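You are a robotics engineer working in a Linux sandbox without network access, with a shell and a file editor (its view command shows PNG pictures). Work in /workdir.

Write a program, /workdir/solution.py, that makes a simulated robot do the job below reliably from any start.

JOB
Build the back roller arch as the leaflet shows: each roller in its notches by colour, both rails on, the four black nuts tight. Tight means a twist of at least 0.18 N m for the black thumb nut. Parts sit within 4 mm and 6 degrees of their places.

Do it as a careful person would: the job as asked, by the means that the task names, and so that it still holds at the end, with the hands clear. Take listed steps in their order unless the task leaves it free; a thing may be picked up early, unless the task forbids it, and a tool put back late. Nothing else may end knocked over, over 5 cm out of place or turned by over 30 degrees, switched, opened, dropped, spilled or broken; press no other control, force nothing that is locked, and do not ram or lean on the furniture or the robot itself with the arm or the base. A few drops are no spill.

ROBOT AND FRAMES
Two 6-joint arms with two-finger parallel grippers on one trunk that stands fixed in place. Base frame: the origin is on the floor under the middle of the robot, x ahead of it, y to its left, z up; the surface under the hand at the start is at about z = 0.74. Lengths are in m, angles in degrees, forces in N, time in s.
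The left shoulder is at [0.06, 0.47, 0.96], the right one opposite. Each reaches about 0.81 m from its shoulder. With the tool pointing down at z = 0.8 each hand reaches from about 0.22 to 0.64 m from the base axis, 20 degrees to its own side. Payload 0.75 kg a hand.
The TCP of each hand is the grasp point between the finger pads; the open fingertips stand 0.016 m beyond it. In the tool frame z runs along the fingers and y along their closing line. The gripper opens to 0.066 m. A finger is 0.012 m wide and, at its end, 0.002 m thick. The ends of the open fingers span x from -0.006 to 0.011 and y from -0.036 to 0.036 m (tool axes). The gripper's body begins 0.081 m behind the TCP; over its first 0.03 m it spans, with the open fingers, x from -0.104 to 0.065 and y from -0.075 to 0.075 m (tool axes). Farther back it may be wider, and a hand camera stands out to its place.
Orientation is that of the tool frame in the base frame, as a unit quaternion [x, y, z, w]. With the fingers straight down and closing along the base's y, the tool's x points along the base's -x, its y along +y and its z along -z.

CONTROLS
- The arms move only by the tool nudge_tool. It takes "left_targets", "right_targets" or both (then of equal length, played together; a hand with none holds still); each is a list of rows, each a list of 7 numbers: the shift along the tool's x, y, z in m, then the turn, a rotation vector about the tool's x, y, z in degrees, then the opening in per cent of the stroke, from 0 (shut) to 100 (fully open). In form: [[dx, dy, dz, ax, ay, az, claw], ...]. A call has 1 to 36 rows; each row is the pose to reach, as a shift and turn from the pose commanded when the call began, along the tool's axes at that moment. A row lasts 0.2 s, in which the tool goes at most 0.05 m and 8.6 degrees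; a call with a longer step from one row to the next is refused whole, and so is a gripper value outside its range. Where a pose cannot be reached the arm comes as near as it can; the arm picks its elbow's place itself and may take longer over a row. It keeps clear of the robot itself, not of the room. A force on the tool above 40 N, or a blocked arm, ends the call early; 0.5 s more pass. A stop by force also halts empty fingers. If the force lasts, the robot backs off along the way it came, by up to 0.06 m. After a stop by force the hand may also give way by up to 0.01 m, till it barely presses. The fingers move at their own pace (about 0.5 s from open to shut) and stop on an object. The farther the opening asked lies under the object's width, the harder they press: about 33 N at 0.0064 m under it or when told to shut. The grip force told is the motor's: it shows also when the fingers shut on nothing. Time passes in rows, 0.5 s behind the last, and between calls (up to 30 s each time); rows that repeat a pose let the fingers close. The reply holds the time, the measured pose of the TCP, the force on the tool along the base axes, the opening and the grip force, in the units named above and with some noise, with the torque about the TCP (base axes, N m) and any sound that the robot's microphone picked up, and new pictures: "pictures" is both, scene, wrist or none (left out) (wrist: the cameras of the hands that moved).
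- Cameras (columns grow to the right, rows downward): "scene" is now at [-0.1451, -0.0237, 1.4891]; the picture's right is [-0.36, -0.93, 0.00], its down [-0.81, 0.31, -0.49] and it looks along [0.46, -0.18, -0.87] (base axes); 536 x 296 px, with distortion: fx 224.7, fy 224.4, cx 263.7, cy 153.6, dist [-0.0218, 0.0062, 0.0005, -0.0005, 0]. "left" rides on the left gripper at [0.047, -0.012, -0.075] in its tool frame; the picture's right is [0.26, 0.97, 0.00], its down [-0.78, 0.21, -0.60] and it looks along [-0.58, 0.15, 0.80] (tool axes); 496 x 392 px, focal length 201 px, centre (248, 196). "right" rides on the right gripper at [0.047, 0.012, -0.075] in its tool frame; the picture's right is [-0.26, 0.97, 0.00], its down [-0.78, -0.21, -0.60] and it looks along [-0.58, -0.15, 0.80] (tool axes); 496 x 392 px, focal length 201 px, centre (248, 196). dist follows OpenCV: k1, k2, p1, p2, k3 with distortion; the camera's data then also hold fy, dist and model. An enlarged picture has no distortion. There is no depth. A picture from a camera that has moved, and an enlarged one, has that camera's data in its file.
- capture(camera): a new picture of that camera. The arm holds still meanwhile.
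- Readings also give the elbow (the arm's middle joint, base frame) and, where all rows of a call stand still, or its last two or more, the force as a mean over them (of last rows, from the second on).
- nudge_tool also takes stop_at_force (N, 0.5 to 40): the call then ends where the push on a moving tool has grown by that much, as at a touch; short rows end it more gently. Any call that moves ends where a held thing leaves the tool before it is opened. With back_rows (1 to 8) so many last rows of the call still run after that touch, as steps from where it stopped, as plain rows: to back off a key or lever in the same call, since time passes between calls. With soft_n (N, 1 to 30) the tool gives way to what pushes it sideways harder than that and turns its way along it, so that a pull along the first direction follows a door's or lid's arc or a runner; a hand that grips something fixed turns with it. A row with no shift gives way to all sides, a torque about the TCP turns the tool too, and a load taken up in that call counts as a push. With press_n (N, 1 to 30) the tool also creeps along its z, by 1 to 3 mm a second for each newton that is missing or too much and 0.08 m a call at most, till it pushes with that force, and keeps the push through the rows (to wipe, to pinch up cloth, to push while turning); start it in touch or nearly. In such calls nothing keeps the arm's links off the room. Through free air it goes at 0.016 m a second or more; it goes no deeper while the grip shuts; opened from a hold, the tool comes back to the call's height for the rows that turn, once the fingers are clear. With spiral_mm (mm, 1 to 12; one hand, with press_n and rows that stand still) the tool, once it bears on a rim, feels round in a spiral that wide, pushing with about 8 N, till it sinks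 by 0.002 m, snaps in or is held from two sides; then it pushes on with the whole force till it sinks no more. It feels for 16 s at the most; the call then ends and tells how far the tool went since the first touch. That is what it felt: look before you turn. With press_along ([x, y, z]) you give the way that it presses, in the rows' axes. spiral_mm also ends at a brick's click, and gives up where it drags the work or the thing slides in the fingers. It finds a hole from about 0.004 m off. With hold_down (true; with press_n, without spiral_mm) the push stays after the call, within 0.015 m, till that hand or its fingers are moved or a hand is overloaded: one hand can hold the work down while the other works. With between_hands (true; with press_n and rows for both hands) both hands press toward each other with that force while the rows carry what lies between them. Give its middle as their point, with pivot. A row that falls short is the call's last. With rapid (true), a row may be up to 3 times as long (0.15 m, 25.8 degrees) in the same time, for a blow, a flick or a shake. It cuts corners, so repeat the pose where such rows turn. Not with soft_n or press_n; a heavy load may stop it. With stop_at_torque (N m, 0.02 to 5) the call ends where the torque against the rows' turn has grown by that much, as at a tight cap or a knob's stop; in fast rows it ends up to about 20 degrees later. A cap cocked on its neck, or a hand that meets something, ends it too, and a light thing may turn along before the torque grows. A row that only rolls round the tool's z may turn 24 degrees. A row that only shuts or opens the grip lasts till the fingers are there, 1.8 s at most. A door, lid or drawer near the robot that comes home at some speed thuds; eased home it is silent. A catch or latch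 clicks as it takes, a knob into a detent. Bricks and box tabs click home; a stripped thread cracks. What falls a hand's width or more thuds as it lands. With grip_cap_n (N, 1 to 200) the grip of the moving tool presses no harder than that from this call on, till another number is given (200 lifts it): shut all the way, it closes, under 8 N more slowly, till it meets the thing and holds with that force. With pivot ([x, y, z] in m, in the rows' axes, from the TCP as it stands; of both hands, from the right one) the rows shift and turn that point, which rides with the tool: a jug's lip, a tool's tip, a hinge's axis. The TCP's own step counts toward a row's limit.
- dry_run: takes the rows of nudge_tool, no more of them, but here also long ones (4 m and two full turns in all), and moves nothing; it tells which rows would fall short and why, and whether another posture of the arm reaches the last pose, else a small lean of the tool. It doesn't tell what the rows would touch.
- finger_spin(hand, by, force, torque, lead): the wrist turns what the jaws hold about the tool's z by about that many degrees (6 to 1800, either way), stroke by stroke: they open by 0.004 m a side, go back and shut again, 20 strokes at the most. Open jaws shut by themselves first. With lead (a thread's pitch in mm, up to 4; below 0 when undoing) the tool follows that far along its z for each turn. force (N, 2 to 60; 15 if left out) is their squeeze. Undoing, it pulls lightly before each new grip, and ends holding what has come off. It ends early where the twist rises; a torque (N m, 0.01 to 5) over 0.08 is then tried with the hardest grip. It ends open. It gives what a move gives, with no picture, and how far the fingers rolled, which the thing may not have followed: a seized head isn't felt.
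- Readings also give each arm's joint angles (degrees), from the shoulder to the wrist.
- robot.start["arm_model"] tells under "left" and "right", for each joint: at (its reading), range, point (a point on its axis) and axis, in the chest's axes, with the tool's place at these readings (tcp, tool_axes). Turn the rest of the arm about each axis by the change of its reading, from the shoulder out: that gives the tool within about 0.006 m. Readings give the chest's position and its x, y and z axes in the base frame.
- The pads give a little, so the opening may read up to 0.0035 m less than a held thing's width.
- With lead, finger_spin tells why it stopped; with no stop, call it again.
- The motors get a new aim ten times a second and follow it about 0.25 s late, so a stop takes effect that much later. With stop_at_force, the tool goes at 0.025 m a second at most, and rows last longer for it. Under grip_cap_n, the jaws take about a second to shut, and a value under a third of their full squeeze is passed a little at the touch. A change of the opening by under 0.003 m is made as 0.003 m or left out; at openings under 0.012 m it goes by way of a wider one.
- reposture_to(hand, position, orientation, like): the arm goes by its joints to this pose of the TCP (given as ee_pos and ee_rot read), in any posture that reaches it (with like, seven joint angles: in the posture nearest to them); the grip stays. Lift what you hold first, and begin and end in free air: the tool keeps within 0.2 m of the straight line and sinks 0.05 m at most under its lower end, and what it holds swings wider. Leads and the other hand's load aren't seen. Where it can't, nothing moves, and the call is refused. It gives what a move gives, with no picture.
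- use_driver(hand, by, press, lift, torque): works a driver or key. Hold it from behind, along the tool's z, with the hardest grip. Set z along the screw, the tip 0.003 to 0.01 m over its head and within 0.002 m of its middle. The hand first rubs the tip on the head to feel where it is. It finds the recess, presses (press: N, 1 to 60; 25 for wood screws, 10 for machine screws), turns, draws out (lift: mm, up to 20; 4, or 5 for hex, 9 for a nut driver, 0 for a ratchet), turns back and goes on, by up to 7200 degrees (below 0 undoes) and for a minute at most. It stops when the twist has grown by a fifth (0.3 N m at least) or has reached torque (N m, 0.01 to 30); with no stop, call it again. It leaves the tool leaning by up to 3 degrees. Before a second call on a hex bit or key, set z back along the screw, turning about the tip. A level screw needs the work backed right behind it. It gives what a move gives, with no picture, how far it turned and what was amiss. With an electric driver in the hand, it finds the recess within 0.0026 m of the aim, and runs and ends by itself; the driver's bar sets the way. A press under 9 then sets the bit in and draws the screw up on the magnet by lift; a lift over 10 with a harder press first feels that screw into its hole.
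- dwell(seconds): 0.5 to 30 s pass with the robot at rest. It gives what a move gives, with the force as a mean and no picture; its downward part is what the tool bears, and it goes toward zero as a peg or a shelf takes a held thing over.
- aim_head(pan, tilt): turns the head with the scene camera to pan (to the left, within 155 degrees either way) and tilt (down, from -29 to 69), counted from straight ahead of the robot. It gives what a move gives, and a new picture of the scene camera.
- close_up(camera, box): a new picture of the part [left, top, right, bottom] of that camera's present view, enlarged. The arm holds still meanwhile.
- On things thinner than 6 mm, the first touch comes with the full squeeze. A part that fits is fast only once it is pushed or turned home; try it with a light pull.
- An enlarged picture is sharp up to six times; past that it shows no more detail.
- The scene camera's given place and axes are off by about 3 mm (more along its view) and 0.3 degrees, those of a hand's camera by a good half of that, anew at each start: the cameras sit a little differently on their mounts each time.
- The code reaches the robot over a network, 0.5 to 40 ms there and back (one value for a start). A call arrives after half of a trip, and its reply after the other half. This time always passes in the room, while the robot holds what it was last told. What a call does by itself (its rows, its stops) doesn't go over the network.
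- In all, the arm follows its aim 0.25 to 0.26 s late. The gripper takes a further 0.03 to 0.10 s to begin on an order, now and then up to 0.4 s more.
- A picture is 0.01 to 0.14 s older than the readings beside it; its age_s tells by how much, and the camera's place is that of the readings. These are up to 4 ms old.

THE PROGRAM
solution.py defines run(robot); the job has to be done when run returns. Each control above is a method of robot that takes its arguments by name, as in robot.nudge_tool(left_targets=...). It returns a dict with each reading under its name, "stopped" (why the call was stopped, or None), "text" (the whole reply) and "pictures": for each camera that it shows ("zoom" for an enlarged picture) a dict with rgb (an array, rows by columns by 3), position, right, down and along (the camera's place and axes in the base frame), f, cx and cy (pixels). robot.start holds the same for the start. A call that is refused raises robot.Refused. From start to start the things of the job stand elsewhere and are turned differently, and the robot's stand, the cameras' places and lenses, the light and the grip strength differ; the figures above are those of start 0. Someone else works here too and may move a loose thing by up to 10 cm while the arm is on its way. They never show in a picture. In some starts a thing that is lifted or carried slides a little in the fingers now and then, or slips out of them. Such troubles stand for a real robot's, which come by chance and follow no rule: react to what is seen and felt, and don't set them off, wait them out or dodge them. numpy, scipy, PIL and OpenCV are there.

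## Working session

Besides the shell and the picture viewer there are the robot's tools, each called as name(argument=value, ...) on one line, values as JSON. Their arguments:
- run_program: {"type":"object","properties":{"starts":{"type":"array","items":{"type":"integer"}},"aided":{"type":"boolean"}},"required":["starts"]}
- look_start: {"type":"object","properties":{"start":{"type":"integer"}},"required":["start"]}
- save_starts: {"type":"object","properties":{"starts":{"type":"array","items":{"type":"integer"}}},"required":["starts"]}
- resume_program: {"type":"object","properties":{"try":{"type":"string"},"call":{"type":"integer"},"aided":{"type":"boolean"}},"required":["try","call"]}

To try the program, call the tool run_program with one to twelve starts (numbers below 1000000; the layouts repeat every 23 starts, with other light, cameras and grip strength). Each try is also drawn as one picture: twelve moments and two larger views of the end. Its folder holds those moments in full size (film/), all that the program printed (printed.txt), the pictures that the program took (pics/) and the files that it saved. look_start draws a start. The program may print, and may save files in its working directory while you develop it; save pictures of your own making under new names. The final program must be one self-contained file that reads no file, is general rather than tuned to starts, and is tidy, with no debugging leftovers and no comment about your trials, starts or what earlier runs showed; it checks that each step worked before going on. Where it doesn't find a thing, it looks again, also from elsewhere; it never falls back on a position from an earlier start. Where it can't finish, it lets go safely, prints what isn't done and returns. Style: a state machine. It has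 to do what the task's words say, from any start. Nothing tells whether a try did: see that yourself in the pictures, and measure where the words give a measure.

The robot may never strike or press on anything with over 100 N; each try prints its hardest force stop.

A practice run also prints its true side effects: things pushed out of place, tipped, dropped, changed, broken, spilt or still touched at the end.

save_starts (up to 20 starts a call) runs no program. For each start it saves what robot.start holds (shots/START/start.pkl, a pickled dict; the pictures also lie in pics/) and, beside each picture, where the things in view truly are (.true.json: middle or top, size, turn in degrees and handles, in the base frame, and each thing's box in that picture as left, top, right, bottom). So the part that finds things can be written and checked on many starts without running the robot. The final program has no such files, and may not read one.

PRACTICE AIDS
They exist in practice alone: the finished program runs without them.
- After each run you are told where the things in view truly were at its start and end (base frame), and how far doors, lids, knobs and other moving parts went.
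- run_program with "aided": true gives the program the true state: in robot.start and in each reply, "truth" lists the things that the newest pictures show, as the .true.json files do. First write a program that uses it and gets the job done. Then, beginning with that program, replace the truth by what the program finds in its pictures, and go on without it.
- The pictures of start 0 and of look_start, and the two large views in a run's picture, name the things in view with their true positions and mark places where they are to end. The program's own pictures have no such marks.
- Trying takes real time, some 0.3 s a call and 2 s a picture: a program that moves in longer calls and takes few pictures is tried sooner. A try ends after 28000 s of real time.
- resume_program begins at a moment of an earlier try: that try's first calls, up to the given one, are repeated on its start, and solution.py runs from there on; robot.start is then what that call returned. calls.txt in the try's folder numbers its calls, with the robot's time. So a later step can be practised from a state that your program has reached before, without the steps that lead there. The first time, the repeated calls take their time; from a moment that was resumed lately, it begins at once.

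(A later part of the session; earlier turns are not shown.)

```bash
cd /workdir/dev; cat p7_skills.py
```

```text
# ---------------------------------------------------------------- handling

PITCHES = np.arange(0, 41, 5) * DEG
SPINS = [pose(turn=(0, 0, turn)) for turn in np.arange(0, 360, 15) * DEG]

# The tool's pose in a part's axes, a cost, the part's width there, and the openings to come and to leave with.
Grip = namedtuple("Grip", "tool cost width opening release")
# An arm and a grip, with the tool's poses in the axes of the part as it lies and of the seat.
Way = namedtuple("Way", "cost arm grip part taking seat placing")


def effort(arm, *tools):
    """What it costs an arm to work at these poses."""
    return 4 * arm.strain(*tools, *(raised(tool, 0.05) for tool in tools))


def against(miss):
    """The sideways shift with which to press a part on again after it has missed its seat by so much."""
    return np.clip(-0.7 * miss, -2 * MM, 2 * MM) * (1, 1, 0)


def aligned(tool, held, place, axis):
    """The pose next to this one at which the held part has its origin and one axis as the place has them."""
    has, wanted = (tool @ held.mean)[:3, axis], place[:3, axis]
    tool = pose(turn=np.cross(has, wanted) * np.sign(has @ wanted)) @ tool
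    return shifted(tool, place[:3, 3] - (tool @ held.mean)[:3, 3])


class Skill:
    """What the steps share: choosing a way, picking a part up, following it in the fingers and letting it go."""
    GRIPS, GUISES = [], []  # the guises are the turns after which the part looks the same
    DETOUR, DEAREST = 6, 25

    def __init__(self, bench):
        self.bench, self.frame, self.arms = bench, bench.frame, list(bench.arms.values())
        self.way = self.arm = self.grip = self.part = self.seat = self.taken_at = None

    @property
    def place(self):
        return self.frame.pose @ self.seat.place

    def handling(self, arm, grip, place, opening, *ignored):
        """The cost of the easiest way to hold a part at this place, and the tool's pose in the place's axes."""
        options = []
        for guise in self.GUISES:
            tool = place @ guise @ grip.tool
            lean = np.pi - tilt_of(tool)
            if lean < 60 * DEG:
                aside = arm.heading(tool) - arm.bearing(tool[:3, 3])
                options.append((effort(arm, tool) + 1.5 * lean + 0.3 * aside ** 2, guise @ grip.tool))
        best = np.inf, None
        for cost, tool in sorted(options, key=lambda option: option[0]):
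            if cost < best[0]:
                cost += self.bench.clash(place @ tool, opening, *ignored)
                best = (cost, tool) if cost < best[0] else best
        return best

    def placing(self, arm, grip, seat):
        return self.handling(arm, grip, self.frame.pose @ seat.place, grip.release)

    def ways(self, parts, seats):
        """All ways that cost little more than the seat would from the best place to take the part."""
        ways, floors, failures = [], {}, self.bench.failures
        for arm, grip in itertools.product(self.arms, self.GRIPS):
            takings = [self.handling(arm, grip, part.pose, grip.opening, part) for part in parts]
            for seat in seats:
                cost, placing = self.placing(arm, grip, seat)
                cost += grip.cost + seat.cost + failures[seat, arm, id(grip)]
                floors[seat] = min(floors.get(seat, np.inf), cost)
                for part, (more, taking) in zip(parts, takings):
                    more += failures[part, arm, id(grip)] + 4 * apart(part.pose, self.frame.pose @ seat.place)
                    ways.append(Way(cost + more, arm, grip, part, taking, seat, placing))
        return [way for way in ways if way.cost < floors[way.seat] + self.DETOUR + 10 * way.part.relays]

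    def plan(self, parts, seats):
        """Pairs the parts with the seats and gives the way for the easiest pair."""
        best = {}
        for way in sorted(self.ways(parts, seats), key=lambda way: way.cost):
            if way.cost < self.DEAREST:
                best.setdefault((parts.index(way.part), seats.index(way.seat)), way)
        costs = np.full((len(parts), len(seats)), 100.0)
        for pair, way in best.items():
            costs[pair] = way.cost
        paired = [best[pair] for pair in zip(*linear_sum_assignment(costs)) if pair in best]
        for part in parts:
            part.awkward = not paired
        self.way = way = cheapest(paired, "next place")
        self.arm, self.grip, self.part, self.seat = way.arm, way.grip, way.part, way.seat
        return way

    def sight(self):
        """Makes sure that the part still lies where the hand is heading."""
        doubtful = self.part.shape is RAIL and not self.part.searched  # moved along itself, a rail still half fits
        quality = self.bench.track(self.bench.look(self.arm), self.part, STILL, NUDGED[self.part.shape])
        if not quality > (0.6 if doubtful else GONE):
            self.lose("is not where it was")

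    def grasp(self, taking):
        """Shuts the fingers on the part with the tool at this pose in the part's axes."""
        arm, part = self.arm, self.part
        if not part.parent:
            self.bench.park(self.bench.other(arm))
        arm.claw, near = self.grip.opening, backed(taking, 0.035)
        arm.travel(raised(part.pose @ near, 0.05))
        self.sight()
        arm.go(part.pose @ near)
        self.sight()
        arm.settle(part.pose @ near, 1 * MM)
        arm.go(part.pose @ taking)
        self.bench.track(self.bench.look(arm), part, STILL, NUDGED[part.shape])
        arm.settle(part.pose @ taking, 1.5 * MM, 3)
        arm.set_claw(0, 4)
        self.check_grip()

    def pick(self, taking):
        arm, part = self.arm, self.part
        self.grasp(taking)
        self.taken_at, pads = arm.pose, arm.pose @ PINCH
        between = inv(pads) @ part.pose
        between[1, 3] -= (between @ taking @ PINCH)[1, 3]
        part.put(pads @ between, spread((2, 0.25, 2), (1.5, 3, 1.5), inv(between)), arm)

    def holds(self):
        least, most = self.grip.width
        return least < self.arm.gap < most

    def check_grip(self):
        if not self.holds():
            self.lose("is not between the fingers")

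    def lose(self, how):
        self.part.lose()
        raise Trouble(f"the {self.part.name} {how}")

    def follow_held(self, views):
        """Follows the part as it may have slid between the pads."""
        self.check_grip()
        pads = inv(self.part.mean) @ PINCH
        slides = [spread((s, 0.05 * s, s), (0.3 * s, s, 0.3 * s), pads) for s in (0.2, 2.5, 8)]
        if self.bench.track(views, self.part, *slides) < SURE:
            raise Trouble(f"the {self.part.name} has swung round in the fingers")

    def watch(self):
        self.follow_held(self.bench.look(self.arm))

    def lift(self, height):
        start = self.arm.pose
        self.arm.go(raised(start, height))
        if self.arm.pose[2, 3] - start[2, 3] < height / 3:
            self.let_go()
            self.withdraw()
            self.lose("does not come free")
        self.watch()

    def carry(self, *stops):
        """Takes the held part by these poses to the last one, no higher than the things on the way need."""
        arm, shape = self.arm, self.part.shape
        load = np.vstack([apply(self.part.mean, np.r_[shape.corners, shape.spots]), fingers(OPEN / 2).probes[::7]])
        lowest, highest = max(arm.pose[2, 3], stops[-1][2, 3]), CLEAR_Z + 0.05
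        for z in (*np.arange(lowest, highest, 0.01), highest):
            way = [arm.above(tool, z) for tool in (arm.pose, *stops)]
            tools = [blend(a, b, share) for a, b in zip(way, way[1:]) for share in np.linspace(0, 1, 25)]
            if self.bench.clearance(np.vstack([apply(tool, load) for tool in tools]), self.part) > 0.014:
                break
        arm.go_by(way + [stops[-1]], 0.02)
        arm.fix_aim()
        self.watch()

    def let_go(self):
        self.arm.go(self.arm.pose)
        self.arm.set_claw(self.grip.release, 3)
        self.taken_at = None
        self.frame.loosen(spread((0.6, 0.6, 0), (0, 0, 0.2)))

    def withdraw(self):
        back = backed(self.arm.pose, 0.03)
        self.arm.go_by([back, raised(back, 0.02)], 0.009)

    def leave_seated(self):
        self.part.put(self.place, IN_SEAT[self.part.shape], self.frame)
        self.seat.part, self.seat.done = self.part, True

    def abandon(self):
        """Notes that this way has failed, and puts what is still in the hand back where it was taken."""
        self.bench.failures.update((what, self.arm, id(self.grip)) for what in (self.part, self.seat))
        back, self.taken_at = self.taken_at, None
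        if back is not None and self.arm.gap > 0.003:
            self.bench.other(self.arm).back_off()
            self.bench.park(self.bench.other(self.arm))
            self.arm.travel(raised(back, 0.03), 0.02)
            self.arm.go(back, 0.005)


class FrameShift(Skill):
    """Slides the empty frame by its near wall to where both arms reach its studs well."""

    def best_place(self):
        bench, now = self.bench, self.frame.pose
        rest = grid((-32, 0, 32), (-62, 62), [0]) * MM
        things = [(apply(part.pose, rest if part.shape is ROLLER else part.shape.spots),
                   0.007 if part.shape is ROLLER else 0.026) for part in bench.parts[1:] if part.found]
        points = np.concatenate([some[:, 0] + 1j * some[:, 1] for some, _ in things])
        firsts = np.cumsum([0] + [len(some) for some, _ in things[:-1]])
        steps = grid(np.arange(-0.14, 0.001, 0.004), np.arange(-0.06, 0.061, 0.006), np.arange(-22, 23, 2) * DEG)

        def placed(share):
            moved = steps * share + (now[0, 3], now[1, 3], yaw_of(now))
            return moved[:, :1] + 1j * moved[:, 1:2], np.exp(1j * moved[:, 2:])

        def clearance(middle, way):
            local = (points - middle) / way
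            return np.minimum.reduceat(np.hypot(np.maximum(np.abs(local.real) - FRAME.LENGTH * MM, 0),
                                                np.maximum(np.abs(local.imag) - FRAME.OUTER * MM, 0)), firsts, axis=1)

        least = np.minimum([margin for _, margin in things], clearance(*placed(0))[0] - 0.002)
        free = np.all([(clearance(*placed(share)) >= least).all(1) for share in (0.25, 0.5, 0.75, 1)], axis=0)
        middle, way = placed(1)
        far_studs = middle + way * (np.array([1, -1]) * FRAME.STUD[0] - 1j * FRAME.STUD[1]) * MM
        reaches = np.abs(far_studs - [complex(*shoulder(side)[:2]) for side in SIDES])
        moves = np.linalg.norm(steps * (1, 1, 0.18), axis=1)
        costs = np.maximum(reaches, 0.57).max(1) + 0.3 * reaches.mean(1) + 0.1 * moves + 0.1 * np.abs(way.real[:, 0])
        best = np.argmin(np.where(free, costs, np.inf))
        if costs[best] < costs[np.argmin(moves)] - 0.008:
            return flat(middle[best, 0].real, middle[best, 0].imag, np.angle(way[best, 0]))
        return None

    def work(self):
        goal, self.part = self.best_place(), self.frame
        if goal is None:
            return
        options = []
        for arm, u, pitch in itertools.product(self.arms, (0, 48, 96), PITCHES):
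            point = np.array([u * SIDES[arm.side], FRAME.STUD[1], FRAME.FLAT + arc(u) - 8]) * MM
            tool = tool_pose(point, np.pi * (arm.side == "left"), pitch)
            options.append((effort(arm, self.frame.pose @ tool, goal @ tool) + 2 * pitch + u / 96, arm, tool))
        cost, self.arm, tool = cheapest(options, "frame")
        self.grip = Grip(tool, cost, (0.0127, 0.0187), 0.034, 0.024)
        self.pick(tool)
        try:
            self.arm.go(goal @ inv(self.frame.mean), 0.008)
            self.follow_held([self.bench.hand_view(self.arm)])
            self.arm.go(goal @ inv(self.frame.mean), 0.004)
            self.let_go()
        finally:
            now = self.frame.pose
            self.frame.put(flat(now[0, 3], now[1, 3], yaw_of(now)), ON_TABLE[FRAME])
        self.withdraw()
        self.sight()


class EndDraw(Skill):
    """Draws an end of the loaded frame nearer by its near stud, for the work at its far stud."""
    GRIPS = [Grip(tool_pose((0, 0, 0), 0, pitch), 0, (0.0015, 0.009), 0.02, 0.02) for pitch in PITCHES]
    GUISES = SPINS
    EASY_REACH = 0.59
    LIMIT = 0.042  # from the stud to where the rollers lay; the empty rest has then given way by 0.016

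    def stud(self, arm, v):
        return pose(np.array([SIDES[arm.side] * FRAME.STUD[0], v * FRAME.STUD[1], FRAME.STUD_TOP - 6]) * MM)

    def wanted(self, arm):
        """How far this arm's end is to come."""
        far, near = (self.frame.pose @ self.stud(arm, v) for v in (-1, 1))
        excess = np.linalg.norm((far[:3, 3] - shoulder(arm.side))[:2]) - self.EASY_REACH
        homes = sorted((part.home for part in self.bench.rollers), key=lambda home: apart(home, near))
        room = near[0, 3] - np.median([home[0, 3] for home in homes[:3]]) - self.LIMIT
        return min(1.3 * excess, room, 0.06)

    def work(self):
        self.arm = arm = max(self.arms, key=self.wanted)
        stud, self.part = self.stud(arm, 1), self.frame
        _, tool, self.grip = cheapest([(*self.handling(arm, grip, self.frame.pose @ stud, grip.opening), grip)
                                       for grip in self.GRIPS], "near stud")
        self.grasp(stud @ tool)
        start, other_end = arm.pose, apply(self.frame.pose, (-stud[0, 3], 0, 0))
        arm.go(shifted(start, self.wanted(arm) * self.frame.pose[:3, 1]), 0.003)
        self.let_go()
        way = (arm.pose - start)[:3, 3] @ self.frame.pose[:3, 1]
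        self.frame.mean = turned(self.frame.pose, other_end, way / (2 * stud[0, 3]))
        self.frame.loosen(NUDGED[FRAME])
        self.withdraw()
        self.sight()


class RollerFit(Skill):
    """Carries a roller by its waist, or else by a ball, and lowers its axle into a pair of notches."""
    GRIPS = [Grip(backed(tool_pose((0, 0, 0), np.pi / 2, pitch), -0.004), abs(pitch - 5 * DEG), (0.018, 0.032),
                  0.040, 0.037) for pitch in PITCHES[:4]]
    GRIPS += [Grip(tool_pose((0, -ROLLER.BALL_AT * MM, 0), np.pi / 2, pitch), 4, (0.038, 0.046), 0.053, 0.048)
              for pitch in PITCHES[1::2]]
    GUISES = [end @ pose(turn=(0, roll, 0)) for end in (pose(), HALF_TURN) for roll in np.arange(-42, 43, 7) * DEG]

    def over_seat(self, height):
        return raised(aligned(self.place @ self.way.placing, self.part, self.place, 1), height)

    def reconsider(self):
        """Chooses the hand's lean at the seat anew for the way the roller has come to sit in the fingers."""
        tool = self.grip.tool @ inv(self.place @ self.way.placing) @ self.over_seat(0)
        _, placing = cheapest([self.placing(self.arm, self.grip._replace(tool=tool), self.seat)], self.seat.name)
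        self.way = self.way._replace(placing=placing)

    def axle_misses(self):
        """How far the axle is from its seat in each notch (frame axes)."""
        now = inv(self.place) @ self.part.pose
        ends = np.outer((1, -1), (0, FRAME.STUD[1] * MM, 0))
< truncated lines 306-330 >
...lf.pick(self.plan(self.bench.spares(seats[0]), seats).taking)
        self.lift(0.05)
        self.reconsider()
        self.carry(self.over_seat(0.045))
        if not any(self.lower() for _ in range(3)):
            raise Trouble(f"the {self.part.name} does not go into its notches")
        self.let_go()
        self.part.put(self.place, IN_SEAT[ROLLER])
        self.withdraw()
        views = self.bench.look(self.arm)
        self.part.put(self.place, IN_SEAT[ROLLER], self.frame)
        quality = self.bench.track(views, self.part, STILL, spread(7, (7, 0, 7)))
        if not quality > SURE or not self.in_notches(0.0045, 0.0065, 0.008):
            self.lose("is not in its notches")
        self.leave_seated()


class RailFit(Skill):
    """Holds a rail near one end and threads it on two studs, far end first, while the other hand watches."""
    GRIPS = [Grip(tool_pose(np.array([146, 0, arc(146) + 5.5]) * MM, np.pi, pitch), 2 * abs(pitch - 25 * DEG),
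                  (0.012, 0.018), 0.036, 0.022) for pitch in PITCHES[1:7]]
    GUISES = [pose(), HALF_TURN]
    STUD = (FRAME.STUD_TOP - FRAME.FLAT) * MM

    @staticmethod
    def end_for(arm):
        """The turn that points a seat's x toward the end that this arm holds."""
        return HALF_TURN if arm.side == "right" else pose()

    def placing(self, arm, grip, seat):
        tool = self.end_for(arm) @ grip.tool
        return 3 * effort(arm, self.frame.pose @ seat.place @ tool), tool

    def lengthwise(self):
        return self.place @ self.end_for(self.arm)

    def over_seat(self, far, near):
        """The tool's pose with the rail's two holes so high above their seats."""
        slope = np.arcsin((far - near) / (2 * RAIL.HOLE * MM))
        return self.lengthwise() @ pose((0, 0, (far + near) / 2), (0, slope, 0)) @ inv(self.part.mean)

    def hole_misses(self):
        """How far the far and the near hole are from their seats."""
        holes = np.outer((-1, 1), (RAIL.HOLE * MM, 0, 0))
        return apply(inv(self.lengthwise()) @ self.part.pose, holes) - holes

    def far_stud(self):
        return apply(self.lengthwise(), (-RAIL.HOLE * MM, 0, self.STUD))

    def swing_round(self, target):
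        """Turns the rail where it is clear of the leaflet, then carries it to the target."""
        start = self.arm.pose
        nearer = min((start, target), key=lambda tool: tool[0, 3])[:3, 3] - (0.015, 0, 0)
        self.carry(pose(nearer, start[:3, :3]), pose(nearer, target[:3, :3]), target)

    def bring_watcher(self):
        self.watcher, options = self.bench.other(self.arm), []
        for aside, pitch in itertools.product(np.arange(-60, 61, 15) * DEG, PITCHES[5:]):
            tool = backed(tool_pose(self.far_stud(), yaw_of(self.lengthwise()) + aside, pitch), 0.085)
            options.append((effort(self.watcher, tool) + abs(aside) + 2 * abs(pitch - 30 * DEG), tool))
        self.watcher.claw = OPEN
        self.watcher.travel(cheapest(options, "far stud")[1])

    def watch_both(self, close=False):
        views = self.bench.look(self.arm, self.watcher)
        self.follow_held(views + ([self.bench.hand_view(self.watcher, self.far_stud())] if close else []))

    def steer(self, far, near, aside=np.zeros(3), close=False):
        """Takes the holes to these heights and looks. A rail that seems far off may hang on a stud: it rises first."""
        far_miss, near_miss = self.hole_misses()
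        if np.linalg.norm(far_miss[:2]) > 7 * MM:
            self.arm.go(raised(self.arm.pose, 0.05 - near_miss[2]), 0.005)
            self.watch_both(close=True)
        self.arm.go(shifted(self.over_seat(far, near), aside), 0.004)
        self.watch_both(close)

    def line_up(self, hole, far, near):
        """Hovers till that hole is over its stud."""
        for _ in range(5):
            self.steer(far, near, close=hole == 0)
            if np.linalg.norm(self.hole_misses()[hole, :2]) < 1 * MM:
                break

    def press_on(self, hole, far, near):
        """Lowers the rail, slides it on the stud's end if need be, and gives whether that hole went over the stud."""
        aside = np.zeros(3)
        for _ in range(3):
            self.steer(far, near, aside)
            miss = self.hole_misses()[hole]
            if miss[2] < self.STUD - 3 * MM:
                return np.linalg.norm(miss[:2]) < 2.5 * MM
            aside = against(self.lengthwise()[:3, :3] @ miss)
        return False

    def thread(self):
        """Gives whether both holes went over their studs."""
        self.steer(0.029, 0.034)
        self.line_up(0, 0.024, 0.030)
        self.seat.tried = True
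        if not self.press_on(0, 0.012, 0.026):
            return False
        for _ in range(3):
            self.line_up(1, 0.009, 0.024)
            if self.press_on(1, 0.006, 0.011):
                return self.press_on(0, 0.002, 0.003)
        return False

    def work(self, seats):
        way = self.plan(self.bench.spares(seats[0]), seats)
        self.part.put(self.part.pose @ way.taking @ inv(way.grip.tool), ON_TABLE[RAIL])
        self.pick(way.grip.tool)
        self.lift(0.03)
        self.swing_round(self.over_seat(0.05, 0.055))
        self.fit()

    def take_over(self, rail, seats):
        """Takes the free end of a rail that the other hand holds out."""
        self.arms, self.GUISES = [self.bench.other(rail.parent)], [pose()]
        self.pick(self.plan([rail], seats).taking)
        self.taken_at = self.frame.pose @ pose((0, 0.12, 0.012)) @ self.way.placing  # on the empty rest

    def fit(self):
        self.bring_watcher()
        self.watch_both(close=True)
        if not any(self.thread() for _ in range(5)):
            raise Trouble("the rail does not go over the studs")
        self.let_go()
        self.part.put(self.place, IN_SEAT[RAIL])
        self.withdraw()
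        views = self.bench.look(self.arm, self.watcher)
        self.part.put(self.place, IN_SEAT[RAIL], self.frame)
        if not self.bench.track(views, self.part, STILL) > SURE:
            self.lose("does not lie on its wall")
        self.leave_seated()


class NutFit(Skill):
    """Sets a nut on a stud, runs it down stroke by stroke and tightens it."""
    GRIPS = [Grip(tool_pose((0, 0, 0.011), 0, pitch), 0, (0.0215, 0.0275), 0.042, 0.034) for pitch in PITCHES]
    GUISES = SPINS
    STUD = (FRAME.STUD_TOP - FRAME.FLAT - RAIL.THICK) * MM
    LEAD, TIGHT = 1 * MM, 0.28
    OFFSETS = np.array([(0, 0, 0), (0, 0, 0), (1.2, 0, 0), (-1.2, 0, 0), (0, 1.2, 0), (0, -1.2, 0)]) * MM
    bias = np.zeros(3)  # how far off the stud the hand turns, against the frame's creeping

    def knob_grip(self, place, heading, pitch):
        """Holds the knob so high that the open fingertips pass over the rail's rise."""
        return tool_pose(apply(place, (0, 0, 0.0118 + 0.003 * np.sin(pitch))), heading, pitch)

    def headings(self, arm, place, pitch):
        """The range of headings through which an arm can turn a nut at this place, from the highest down."""
        middle = arm.bearing(place[:3, 3])

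        def fine(turn):
            tool = self.knob_grip(place, middle + turn, pitch)
            return arm.strain(tool) < 0.33 and self.bench.clearance(apply(tool, GRIPPER_BODY)) > 5 * MM

        ends = [list(itertools.takewhile(fine, way * np.arange(0, 111, 5) * DEG)) for way in (1, -1)]
        return (middle + ends[0][-1], ends[0][-1] - ends[1][-1]) if ends[0] else (middle, 0)

    def best_stroke(self, arm, place):
        """The pitch, first heading and span of the best stroke."""
        strokes = [(pitch, *self.headings(arm, place, pitch)) for pitch in PITCHES]
        return max(strokes, key=lambda stroke: min(stroke[2], 130 * DEG) - 2.5 * stroke[0] - 9 * (stroke[2] == 0))

    def placing(self, arm, grip, seat):
        place, pitch = self.frame.pose @ seat.place, PITCHES[[other is grip for other in self.GRIPS]][0]
        first, span = self.headings(arm, place, pitch)
        span = min(span, 120 * DEG)
        first = min(first, arm.bearing(place[:3, 3]) + span / 2)
        return 2 / span + pitch if span else np.inf, (inv(place) @ self.knob_grip(place, first, pitch), span)

    def over_stud(self, height):
        return raised(aligned(self.place @ self.first_grip, self.part, self.place, 2), self.STUD + height)

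    def miss(self):
        return (inv(self.place) @ self.part.pose)[:3, 3]

    def lower(self, offset):
        """Gives whether the nut went over the stud's end, when aimed so far beside where that is seen."""
        def astray():
            return (self.part.pose - shifted(self.place, offset))[:3, 3]

        for _ in range(4):
            self.arm.go(shifted(self.over_stud(0.003), offset), 0.004)
            self.arm.settle(shifted(self.over_stud(0.003), offset), 0.5 * MM, 5)
            self.watch()
            if np.linalg.norm(astray()[:2]) < 0.9 * MM:
                break
        self.seat.tried, aside = True, np.zeros(3)
        for _ in range(3):
            self.arm.go(shifted(self.over_stud(-0.006), offset + aside), 0.002)
            self.arm.go(self.arm.pose, press=3)
            self.watch()
            if self.miss()[2] < self.STUD - 4.8 * MM:
                return np.linalg.norm(self.miss()[:2]) < 2.5 * MM
            aside = against(astray())
        return False

    def start(self, seats):
        way = self.plan(self.bench.spares(seats[0]), seats)
        self.first_grip, span = way.placing
        self.pick(way.taking)
        self.lift(0.03)
        self.follow_held([self.bench.hand_view(self.arm, apply(self.part.pose, (0, 0, 0.01)))])
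        self.carry(self.over_stud(0.02))
        self.arm.go(self.over_stud(0.009))
        self.watch()
        if not any(self.lower(offset) for offset in self.OFFSETS):
            raise Trouble("the nut does not go onto the stud")
        grip, height = self.over_stud(self.miss()[2] - self.STUD), self.miss()[2]
        self.part.put(raised(self.place, height), spread((0.2, 0.2, 1), 0.3), self.frame)
        self.seat.part = self.part
        self.stroke(grip, span)
        self.let_go()

    def screwed(self, grip, turn):
        return turned(grip, self.place[:3, 3] + self.bias, -turn)

    def stroke(self, grip, span):
        """Turns the nut clockwise from this grip. Gives whether the twist rose on the way."""
        rate = (4 if span < 121 * DEG else 7.3) * DEG
        tools = [self.screwed(grip, span * share) for share in eased(span / rate)]
        tools = itertools.takewhile(lambda tool: np.isfinite(self.arm.strain(tool)), tools)
        path = [self.arm.reach(tool) for tool in tools] or [self.arm.q]
        try:
            self.arm.follow(path, press=1, stop_at_torque=0.15)
        except Stopped as stop:
            if "torque" not in str(stop):
                raise
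            return True
        finally:
            done = abs(wrap(yaw_of(self.arm.pose @ inv(grip)) + span / 2) - span / 2)
            self.part.mean = raised(self.part.mean, -min(self.LEAD * done / (2 * np.pi), max(self.miss()[2], 0)))
        return False

    def regrip(self, heading, pitch, anchor):
        """Brings the open fingers round the nut to a new heading and shuts them. Gives the tool's pose."""
        arm = self.arm
        grip = self.knob_grip(self.part.pose, heading, pitch)
        if apart(arm.pose, grip) < 0.03:
            now, lean = arm.heading(arm.pose), np.pi - tilt_of(arm.pose @ PINCH)
            shares = eased(np.hypot(heading - now, 2 * (pitch - lean)) / (7.5 * DEG))
            arm.follow([arm.reach(self.knob_grip(self.part.pose, now + (heading - now) * share,
                                                 lean + (pitch - lean) * share)) for share in shares])
        else:
            self.bench.park(self.bench.other(arm))
            arm.claw = self.grip.release
            arm.travel(raised(grip, 0.03))
            self.bench.look(arm)
            arm.go(self.knob_grip(self.part.pose, heading, pitch))
        self.part.put(raised(self.place, max(self.miss()[2], 0)), spread((0.2, 0.2, 0.5), 0.3), self.frame)
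        self.bench.look(arm)
        self.bias = np.clip(0.3 * (anchor - self.place[:3, 3]), -1.5 * MM, 1.5 * MM) * (1, 1, 0)
        grip = shifted(self.knob_grip(self.part.pose, heading, pitch), self.bias)
        arm.settle(grip, 1 * MM, 4)
        if apart(arm.pose, grip) > 4.5 * MM:  # a fingertip stands on the knob
            arm.go_by([raised(grip, 0.012), grip], 0.004)
        arm.set_claw(0, 3)
        if not self.holds():
            self.seat.part = None
            self.lose("is not on its stud")
        return grip

    def twist(self):
        """The clockwise twist that the hand puts on the nut, by the torques about the upright and the tool's axis."""
        return (self.arm.torque[2] - self.arm.torque @ self.arm.pose[:3, 2]) / 2

    def tighten(self, grip, span):
        """Turns on in small steps till the nut is tight or the stroke ends. Gives the greatest twist."""
        seen = []
        for turn in np.arange(5 * DEG, min(span, 105 * DEG), 3.5 * DEG):
            self.arm.go(self.screwed(grip, turn), 0.03, press=1)
            seen.append(self.twist())
            if len(seen) > 1 and np.mean(seen[-2:]) > self.TIGHT:
                break
        return max(np.convolve(seen, (0.5, 0.5)))

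    def tight(self, twists):
        """Fingers that slip round the knob still take it on a little, so three lesser twists do as well as one."""
        return max(twists, default=0) > 0.8 * self.TIGHT or np.greater(twists, 0.65 * self.TIGHT).sum() > 2

    def screw(self, seat):
        self.seat, self.part, self.grip = seat, seat.part, self.GRIPS[0]
        strokes = [(self.best_stroke(arm, self.place), arm) for arm in self.arms]
        (pitch, first, span), self.arm = max(strokes, key=lambda way: way[0][2] - way[0][0])
        if span == 0:
            raise Trouble(f"no way to turn the {seat.name}")
        anchor, resists, low_strokes, twists = self.place[:3, 3], False, 0, []
        middle = self.arm.bearing(anchor)
        for _ in range(int(10 * 2 * np.pi / min(span, 120 * DEG))):
            used = min(span, (220 if self.miss()[2] > 1.6 * MM else 120) * DEG)
            grip = self.regrip(np.clip(middle + used / 2, first - span + used, first), pitch, anchor)
            if (resists or low_strokes > 7) and self.miss()[2] < 1.5 * MM:
                twists.append(self.tighten(grip, used))
                resists = twists[-1] > 0.5 * self.TIGHT
            else:
                resists = self.stroke(grip, used)
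                low_strokes += self.miss()[2] < 0.3 * MM
            self.let_go()
            if self.tight(twists):
                self.leave_seated()
                self.arm.go(raised(self.arm.pose, 0.03))
                return
        raise Trouble(f"the {seat.name} does not come tight")

    def work(self, seats):
        self.seat = next((seat for seat in seats if seat.part), None)
        if not self.seat:
            self.start(seats)
        self.screw(self.seat)
```

```bash
cd /workdir/dev; cat p6_bench.py
```

```text
# ---------------------------------------------------------------- the bench: parts, seats and cameras

PLAIN, SURE, GONE = 0.66, 0.5, 0.45  # qualities of a fit
ON_TABLE = {FRAME: spread((4, 4, 0.3), (0.15, 0.1, 2)), RAIL: spread((4, 4, 0.4), (1, 0.1, 2)),
            ROLLER: spread((4, 4, 2.5), (2, 0.3, 6)), NUT: spread((4, 4, 0.3), (0.5, 0.5, 1))}
ASKEW = {RAIL: spread(5, (10, 2, 2)), ROLLER: spread(7, (10, 0.3, 10)), NUT: spread(4, (12, 12, 1))}
STILL = spread((0.2, 0.2, 0), (0, 0, 0.05))
NUDGED = {FRAME: spread((4, 4, 0), (0, 0, 1.5)), RAIL: spread((6, 6, 0), (0, 0, 2)),
          ROLLER: spread((5, 5, 2), (2, 0, 6)), NUT: spread((6, 6, 0), 0)}
IN_SEAT = {RAIL: spread((0.5, 0.5, 0.2), (0.4, 0.05, 0.15)), ROLLER: spread((0.6, 1.2, 0.7), (0.3, 0.1, 0.5)),
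           NUT: spread((0.2, 0.2, 0.4), 0.3)}
LEAFLET = ("black", "teal", "beige")  # the pairs of rollers, from the top of the arch outward

Find = namedtuple("Find", "quality place cov")
Hint = namedtuple("Hint", "promise place")


class Part(Body):
    def __init__(self, belief, name, shape, colour):
        super().__init__(belief, ON_TABLE[shape])
        self.name, self.shape, self.colour = name, shape, colour
        self.found, self.home = False, None
        self.awkward, self.relays = False, 0
        self.hints, self.searched = [], []  # where to look for it once it is lost, and where that has been done

    def lose(self):
        self.put(self.pose, ON_TABLE[self.shape])
        self.found, self.hints = False, [Hint(SURE, self.pose)] * (self.shape is not FRAME)

    def hint_from(self, find):
        """A find promises more if it rests on the table, and less where the part has been sought before."""
        visits = sum(apart(find.place, other) < 0.06 for other in self.searched)
        return Hint(find.quality - min(6 * abs(find.place[2, 3] - self.shape.REST_Z), 0.12) - 0.1 * visits, find.place)

    def next_hint(self):
        place = max(self.hints, key=lambda hint: hint.promise).place
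        self.hints = [hint for hint in self.hints if apart(hint.place, place) > 0.04]
        self.searched.append(place)
        return place

    @property
    def loose(self):
        return self.found and self.parent is None


class Seat:
    """A place in the frame for one part. The frame's x points to the robot's left and its y toward the robot."""

    def __init__(self, name, shape, colour, place, cost=0.0):
        self.name, self.shape, self.colour, self.place, self.cost = name, shape, colour, place, cost
        self.part, self.tried, self.done = None, False, False

    def takes(self, part):
        return (part.shape, part.colour) == (self.shape, self.colour)


def stages():
    """The seats, grouped in the leaflet's order."""
    def at(*place):
        return pose(np.array(place) * MM)

    rollers = [[Seat(f"{side} {colour} roller", ROLLER, colour, at(k * u, 0, floor + ROLLER.AXLE))
                for side, k in SIDES.items()] for colour, (u, floor) in zip(LEAFLET, FRAME.NOTCHES)]
    walls = {"far": -FRAME.STUD[1], "near": FRAME.STUD[1]}
    rails = [Seat(f"{wall} rail", RAIL, "brown", at(0, v, FRAME.FLAT), 8 * (v > 0)) for wall, v in walls.items()]
    nuts = [Seat(f"{wall} {side} nut", NUT, "black", at(k * FRAME.STUD[0], v, FRAME.FLAT + RAIL.THICK))
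            for wall, v in walls.items() for side, k in SIDES.items()]
    return rollers + [rails, nuts]


class Bench:
    """Keeps track of the arms and the parts."""

    def __init__(self, robot):
        self.robot, self.belief = robot, Belief()
        self.arms = {side: Arm(self, side) for side in SIDES}
        self.head = Body(self.belief, spread(0.01, 0.001))
        self.scene_camera = Body(self.belief, spread((3, 3, 5), 0.3), parent=self.head)
        self.frame = Part(self.belief, "frame", FRAME, "wood")
        self.rollers = [Part(self.belief, colour + " roller", ROLLER, colour) for colour in 2 * LEAFLET[::-1]]
        self.rails = [Part(self.belief, "rail", RAIL, "brown") for _ in range(2)]
        self.nuts = [Part(self.belief, "nut", NUT, "black") for _ in range(4)]
        self.parts = [self.frame] + self.rollers + self.rails + self.nuts
        self.stages = stages()
        self.seats = sum(self.stages, [])
        self.failures = Counter()  # how often an arm and a grip have failed with a part or at a seat
        self.misfits = 0  # views in a row that have not shown the frame in its place

    def call(self, control, **arguments):
        reply = getattr(self.robot, control)(**arguments)
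        if "left_ee_pos" in reply:
            for arm in self.arms.values():
                arm.read(reply)
        return reply

    def other(self, arm):
        return self.arms["left" if arm.side == "right" else "right"]

    def spares(self, seat):
        """The loose parts that suit a seat."""
        return [part for part in self.parts if part.loose and seat.takes(part)]

    def intrusion(self, points, *ignored):
        """How deep the deepest of these points lies in a known part that no hand holds."""
        return max((part.shape.depths(apply(inv(part.pose), points)).max() for part in self.parts
                    if part.found and part not in ignored and not isinstance(part.parent, Arm)), default=-1)

    def clearance(self, points, *ignored):
        """How near these points come to the table or to a known part."""
        return min(points[:, 2].min() - TABLE_Z, -self.intrusion(points, *ignored))

    def clash(self, tool, opening, *ignored):
        """A cost for how far a hand at this pose would run into things."""
        depths = (1 * MM - self.clearance(apply(tool, fingers(opening).probes), *ignored),
                  14 * MM - self.clearance(apply(tool, GRIPPER_BODY)))
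        return 0.5 * np.maximum(depths, 0).sum() / MM

    def on_frame(self, part):
        spots = np.abs(apply(inv(self.frame.pose) @ part.pose, part.shape.spots))[:, :2]
        return (spots < (FRAME.LENGTH * MM, FRAME.OUTER * MM)).all(1).any()

    # pictures

    def aim_head(self, pan, tilt=47.0):
        self.overview = self.call("aim_head", pan=float(pan), tilt=float(tilt))["pictures"]["scene"]
        self.head.mean = camera_pose(self.overview)

    def close_up(self, name, camera, picture, point, zoom):
        """An enlarged picture round a point, given a whole picture of that camera."""
        seen = apply(inv(camera.pose), point)
        size = np.array(picture["rgb"].shape[1::-1])
        half = size / 2 / zoom
        middle = np.clip(seen[:2] / seen[2] * picture["f"] + (picture["cx"], picture["cy"]), half, size - half)
        return self.call("close_up", camera=name, box=np.r_[middle - half, middle + half].tolist())["pictures"]["zoom"]

    def scene_view(self, point, zoom):
        return View(self.close_up("scene", self.scene_camera, self.overview, point, zoom), self.scene_camera)

    def hand_view(self, arm, point=None, zoom=3):
        """A view from a hand: whole, or enlarged round a point."""
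        if point is None:
            picture = self.call("capture", camera=arm.side)["pictures"][arm.side]
        else:
            picture = self.close_up(arm.side, arm.camera, self.robot.start["pictures"][arm.side], point, zoom)
        return View(picture, arm.camera, Hand(arm.gap))

    # fitting

    def fit(self, view, part):
        others = [(other.shape, other.pose) for other in self.parts if other.found and other is not part]
        others += [(Hand(arm.gap, whole=True), arm.pose) for arm in self.arms.values() if arm.camera is not view.camera]
        return Fit(view, part.shape, part.colour, *self.belief.expect(view.camera, part),
                   [(shape, inv(place) @ part.pose) for shape, place in others])

    def observe(self, view, part):
        """Learns a part's pose from a view if it fits there. Gives the fit."""
        fit = self.fit(view, part)
        if fit.quality > SURE:
            self.belief.learn(view.camera, part, fit.pose, fit.cov)
        return fit

    def track(self, views, part, *shifts):
        """Follows a part, with all that is seated in it, taking a larger shift only if it fits clearly better.

        A hand that holds it must not see it worse for that.
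        Gives how well it fits, or nan if it is out of sight.
        """
        group = [part] + [other for other in self.parts if other.parent is part and other.found]
        sights = list(itertools.product(views, group))
        before, tried, own = self.belief.snapshot(), [], []
        for rank, shift in enumerate(shifts):
            self.belief.restore(before)
            part.loosen(shift)
            fits = [self.observe(*sight) for sight in sights]
            counts = [min(fit.count, 120) for fit in fits]
            own.append(sum(fit.quality for fit in fits if fit.view.camera.parent is part.parent))
            if sum(counts) > 25:
                quality, tint = np.average([(fit.quality, fit.tint) for fit in fits], axis=0, weights=counts)
                merit = quality + 0.3 * tint - 0.04 * rank - max(0, own[0] - own[-1] - 0.12)
                tried.append((merit, quality, self.belief.snapshot()))
                sights = [sights[k] for k in np.argsort(counts)[::-1] if counts[k]]
        _, quality, after = max(tried, key=lambda trial: trial[0], default=(0, np.nan, before))
        self.belief.restore(after if quality > SURE else before)
        return quality

    def look(self, *arms):
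        """Takes views from these hands and follows the frame in them."""
        views = [self.hand_view(arm) for arm in arms]
        quality = self.follow_frame(views)
        self.misfits = 0 if quality > SURE else self.misfits + (quality < 0.8 * GONE)
        if self.misfits > 1:
            self.misfits = 0
            raise Trouble("the frame is not where it was")
        return views

    def follow_frame(self, views):
        for seat in self.seats:
            if seat.done:
                seat.part.put(self.frame.pose @ seat.place, IN_SEAT[seat.shape], self.frame)
        return self.track(views, self.frame, STILL, NUDGED[FRAME])

    # finding

    def finds(self, view, part, count, tumbled, *guesses):
        """Where a missing part fits in a view, the best first."""
        hue = {"beige": "wood"}
        alike = [(other.shape, other.pose) for other in self.parts
                 if other.found and hue.get(other.colour, other.colour) == hue.get(part.colour, part.colour)]
        finds, likeness = [], np.where(view.covered(alike), 0.35, view.colour(part.colour))
        for place in (*guesses, *hunt(view, part.shape, likeness, count, tumbled)):
            reversed_frame = part is self.frame and place[1, 0] < 0
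            part.put(place @ HALF_TURN if reversed_frame else place, (ASKEW if tumbled else ON_TABLE)[part.shape])
            fit = self.fit(view, part)
            place = view.camera.pose @ fit.pose
            sunk = max(0, TABLE_Z - 3 * MM - apply(place, part.shape.corners)[:, 2].min())
            if fit.quality > SURE and fit.count > 40 and fit.tint > 0.4 * tumbled and self.vacant(part.shape, place):
                finds.append(Find(fit.quality - 15 * sunk * tumbled, place, fit.cov))
        return sorted(finds, key=lambda find: -find.quality)

    def search(self, view):
        """Looks through a view for the missing parts. For those that may have tumbled it only notes hints."""
        for part in self.parts:
            if part.found or any(self.find_seated(view, seat, part) for seat in self.seats):
                continue
            tumbled = part.home is not None and part is not self.frame
            finds = self.finds(view, part, 14 if part.shape is NUT else 8, tumbled)
            if finds and tumbled:
                part.hints.append(max(map(part.hint_from, finds), key=lambda hint: hint.promise))
            elif finds and finds[0].quality > PLAIN:
                part.put(finds[0].place, ON_TABLE[part.shape])
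                part.found = self.observe(view, part).quality > SURE
                part.home = part.pose if part.found else None

    def find_seated(self, view, seat, part):
        """Whether a part that was lost at a seat is in it after all."""
        if seat.part or not seat.tried or not self.frame.found or not seat.takes(part):
            return False
        doubt = spread((0, 0, 3), 0) if seat.shape is NUT else 0
        part.put(self.frame.pose @ seat.place, IN_SEAT[seat.shape] + doubt, self.frame)
        fit = self.fit(view, part)
        if fit.quality > 0.6 and fit.count > 40:
            self.observe(view, part)
            seat.part, seat.done, part.found = part, seat.shape is not NUT, True
        return part.found

    def vacant(self, shape, place):
        """Whether a part could be there without running through a known one."""
        spots = apply(place, shape.spots)
        return not any((part.shape.depths(apply(inv(part.pose), spots)) > 0).mean() > 0.15
                       for part in self.parts if part.found)

    def confirm_seats(self, view):
        """Opens the seats again from which a roller or a rail has gone."""
        for seat in self.seats:
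            if seat.done and seat.shape is not NUT:
                fit = self.fit(view, seat.part)
                if fit.count > 40 and fit.quality < GONE:
                    seat.part.lose()
                    seat.part, seat.done = None, False

    def review(self, view):
        """Confirms the parts in a view, forgets those that are gone and looks for the missing ones."""
        quality = self.follow_frame([view]) if self.frame.found else np.nan
        if quality < GONE:
            self.frame.lose()
        elif quality > SURE and view.camera is self.scene_camera:
            self.confirm_seats(view)
        for part in self.parts[1:]:
            if part.loose and self.track([view], part, STILL, NUDGED[part.shape]) < GONE:
                part.lose()
        self.search(view)

    def park(self, arm):
        home = tool_pose((0.24, 0.44 * SIDES[arm.side], 1.05), -0.2 * SIDES[arm.side])
        if apart(arm.pose, home) > 0.05:
            arm.travel(home)

    def look_from_head(self):
        for arm in self.arms.values():
            self.park(arm)
        self.aim_head(0)
        self.review(self.scene_view((0.52, -0.03, TABLE_Z), 2.2))
        middle = self.frame.pose[1, 3] if self.frame.found else 0
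        for side in SIDES.values():
            self.review(self.scene_view((0.52, middle + 0.16 * side, TABLE_Z), 3.3))

    def hover(self, point, height):
        """Brings a hand's camera over a point. Gives the arm."""
        options = []
        for arm, aside, pitch in itertools.product(self.arms.values(), (0, -70, 70, -140, 140), (0, 15, 30, 45)):
            tool = tool_pose(point, arm.bearing(point) + aside * DEG, pitch * DEG) @ pose((0.5 * height, 0, -height))
            options.append((4 * arm.strain(tool) + abs(pitch - 20) * DEG + abs(aside) / 200 + self.clash(tool, OPEN)
                            + np.linalg.norm(point - shoulder(arm.side)), arm, tool))
        _, arm, tool = cheapest(options, "place to look from")
        self.park(self.other(arm))
        arm.claw = OPEN
        arm.travel(tool)
        return arm

    def look_from_above(self, x, y):
        self.review(self.hand_view(self.hover(np.array([x, y, TABLE_Z]), 0.19)))

    def inspect(self, part, guess):
        """Looks closely for a lost part round a pose, in whatever way it lies, and checks from a second side."""
        def closely():
            self.look(arm)
            return self.hand_view(arm, point, zoom) if zoom else self.hand_view(arm)

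        height, zoom = {RAIL: (0.17, None), ROLLER: (0.13, 1.6), NUT: (0.11, 2.4)}[part.shape]
        point = np.r_[guess[:2, 3], min(guess[2, 3], TABLE_Z + 0.05)]
        arm = self.hover(point, height)
        view = closely()
        if any(self.find_seated(view, seat, part) for seat in self.seats):
            return
        firsts = self.finds(view, part, 14, True, guess)[:5]
        if firsts:
            point = firsts[0].place[:3, 3]
            swings = [pose(point, way) @ pose(-point) @ arm.pose for way in grid((-0.25, 0.25), (-0.25, 0.25), [0])]
            arm.go(min(swings, key=lambda tool: arm.strain(tool) + self.clash(tool, OPEN)), 0.02)
            view, seconds = closely(), []
            for quality, place, cov in firsts:
                part.put(place, cov + 0.1 * ASKEW[part.shape])
                seconds.append((quality + self.fit(view, part).quality, place, cov))
            _, place, cov = max(seconds, key=lambda second: second[0])
            part.put(place, cov + 0.1 * ASKEW[part.shape])
            part.found = self.observe(view, part).quality > SURE
            if part.shape is not ROLLER and tilt_of(part.pose) < 12 * DEG and part.pose[2, 3] < TABLE_Z + 0.007:
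                part.put(flat(*part.pose[:2, 3], yaw_of(part.pose)), ON_TABLE[part.shape])
                self.observe(view, part)
```

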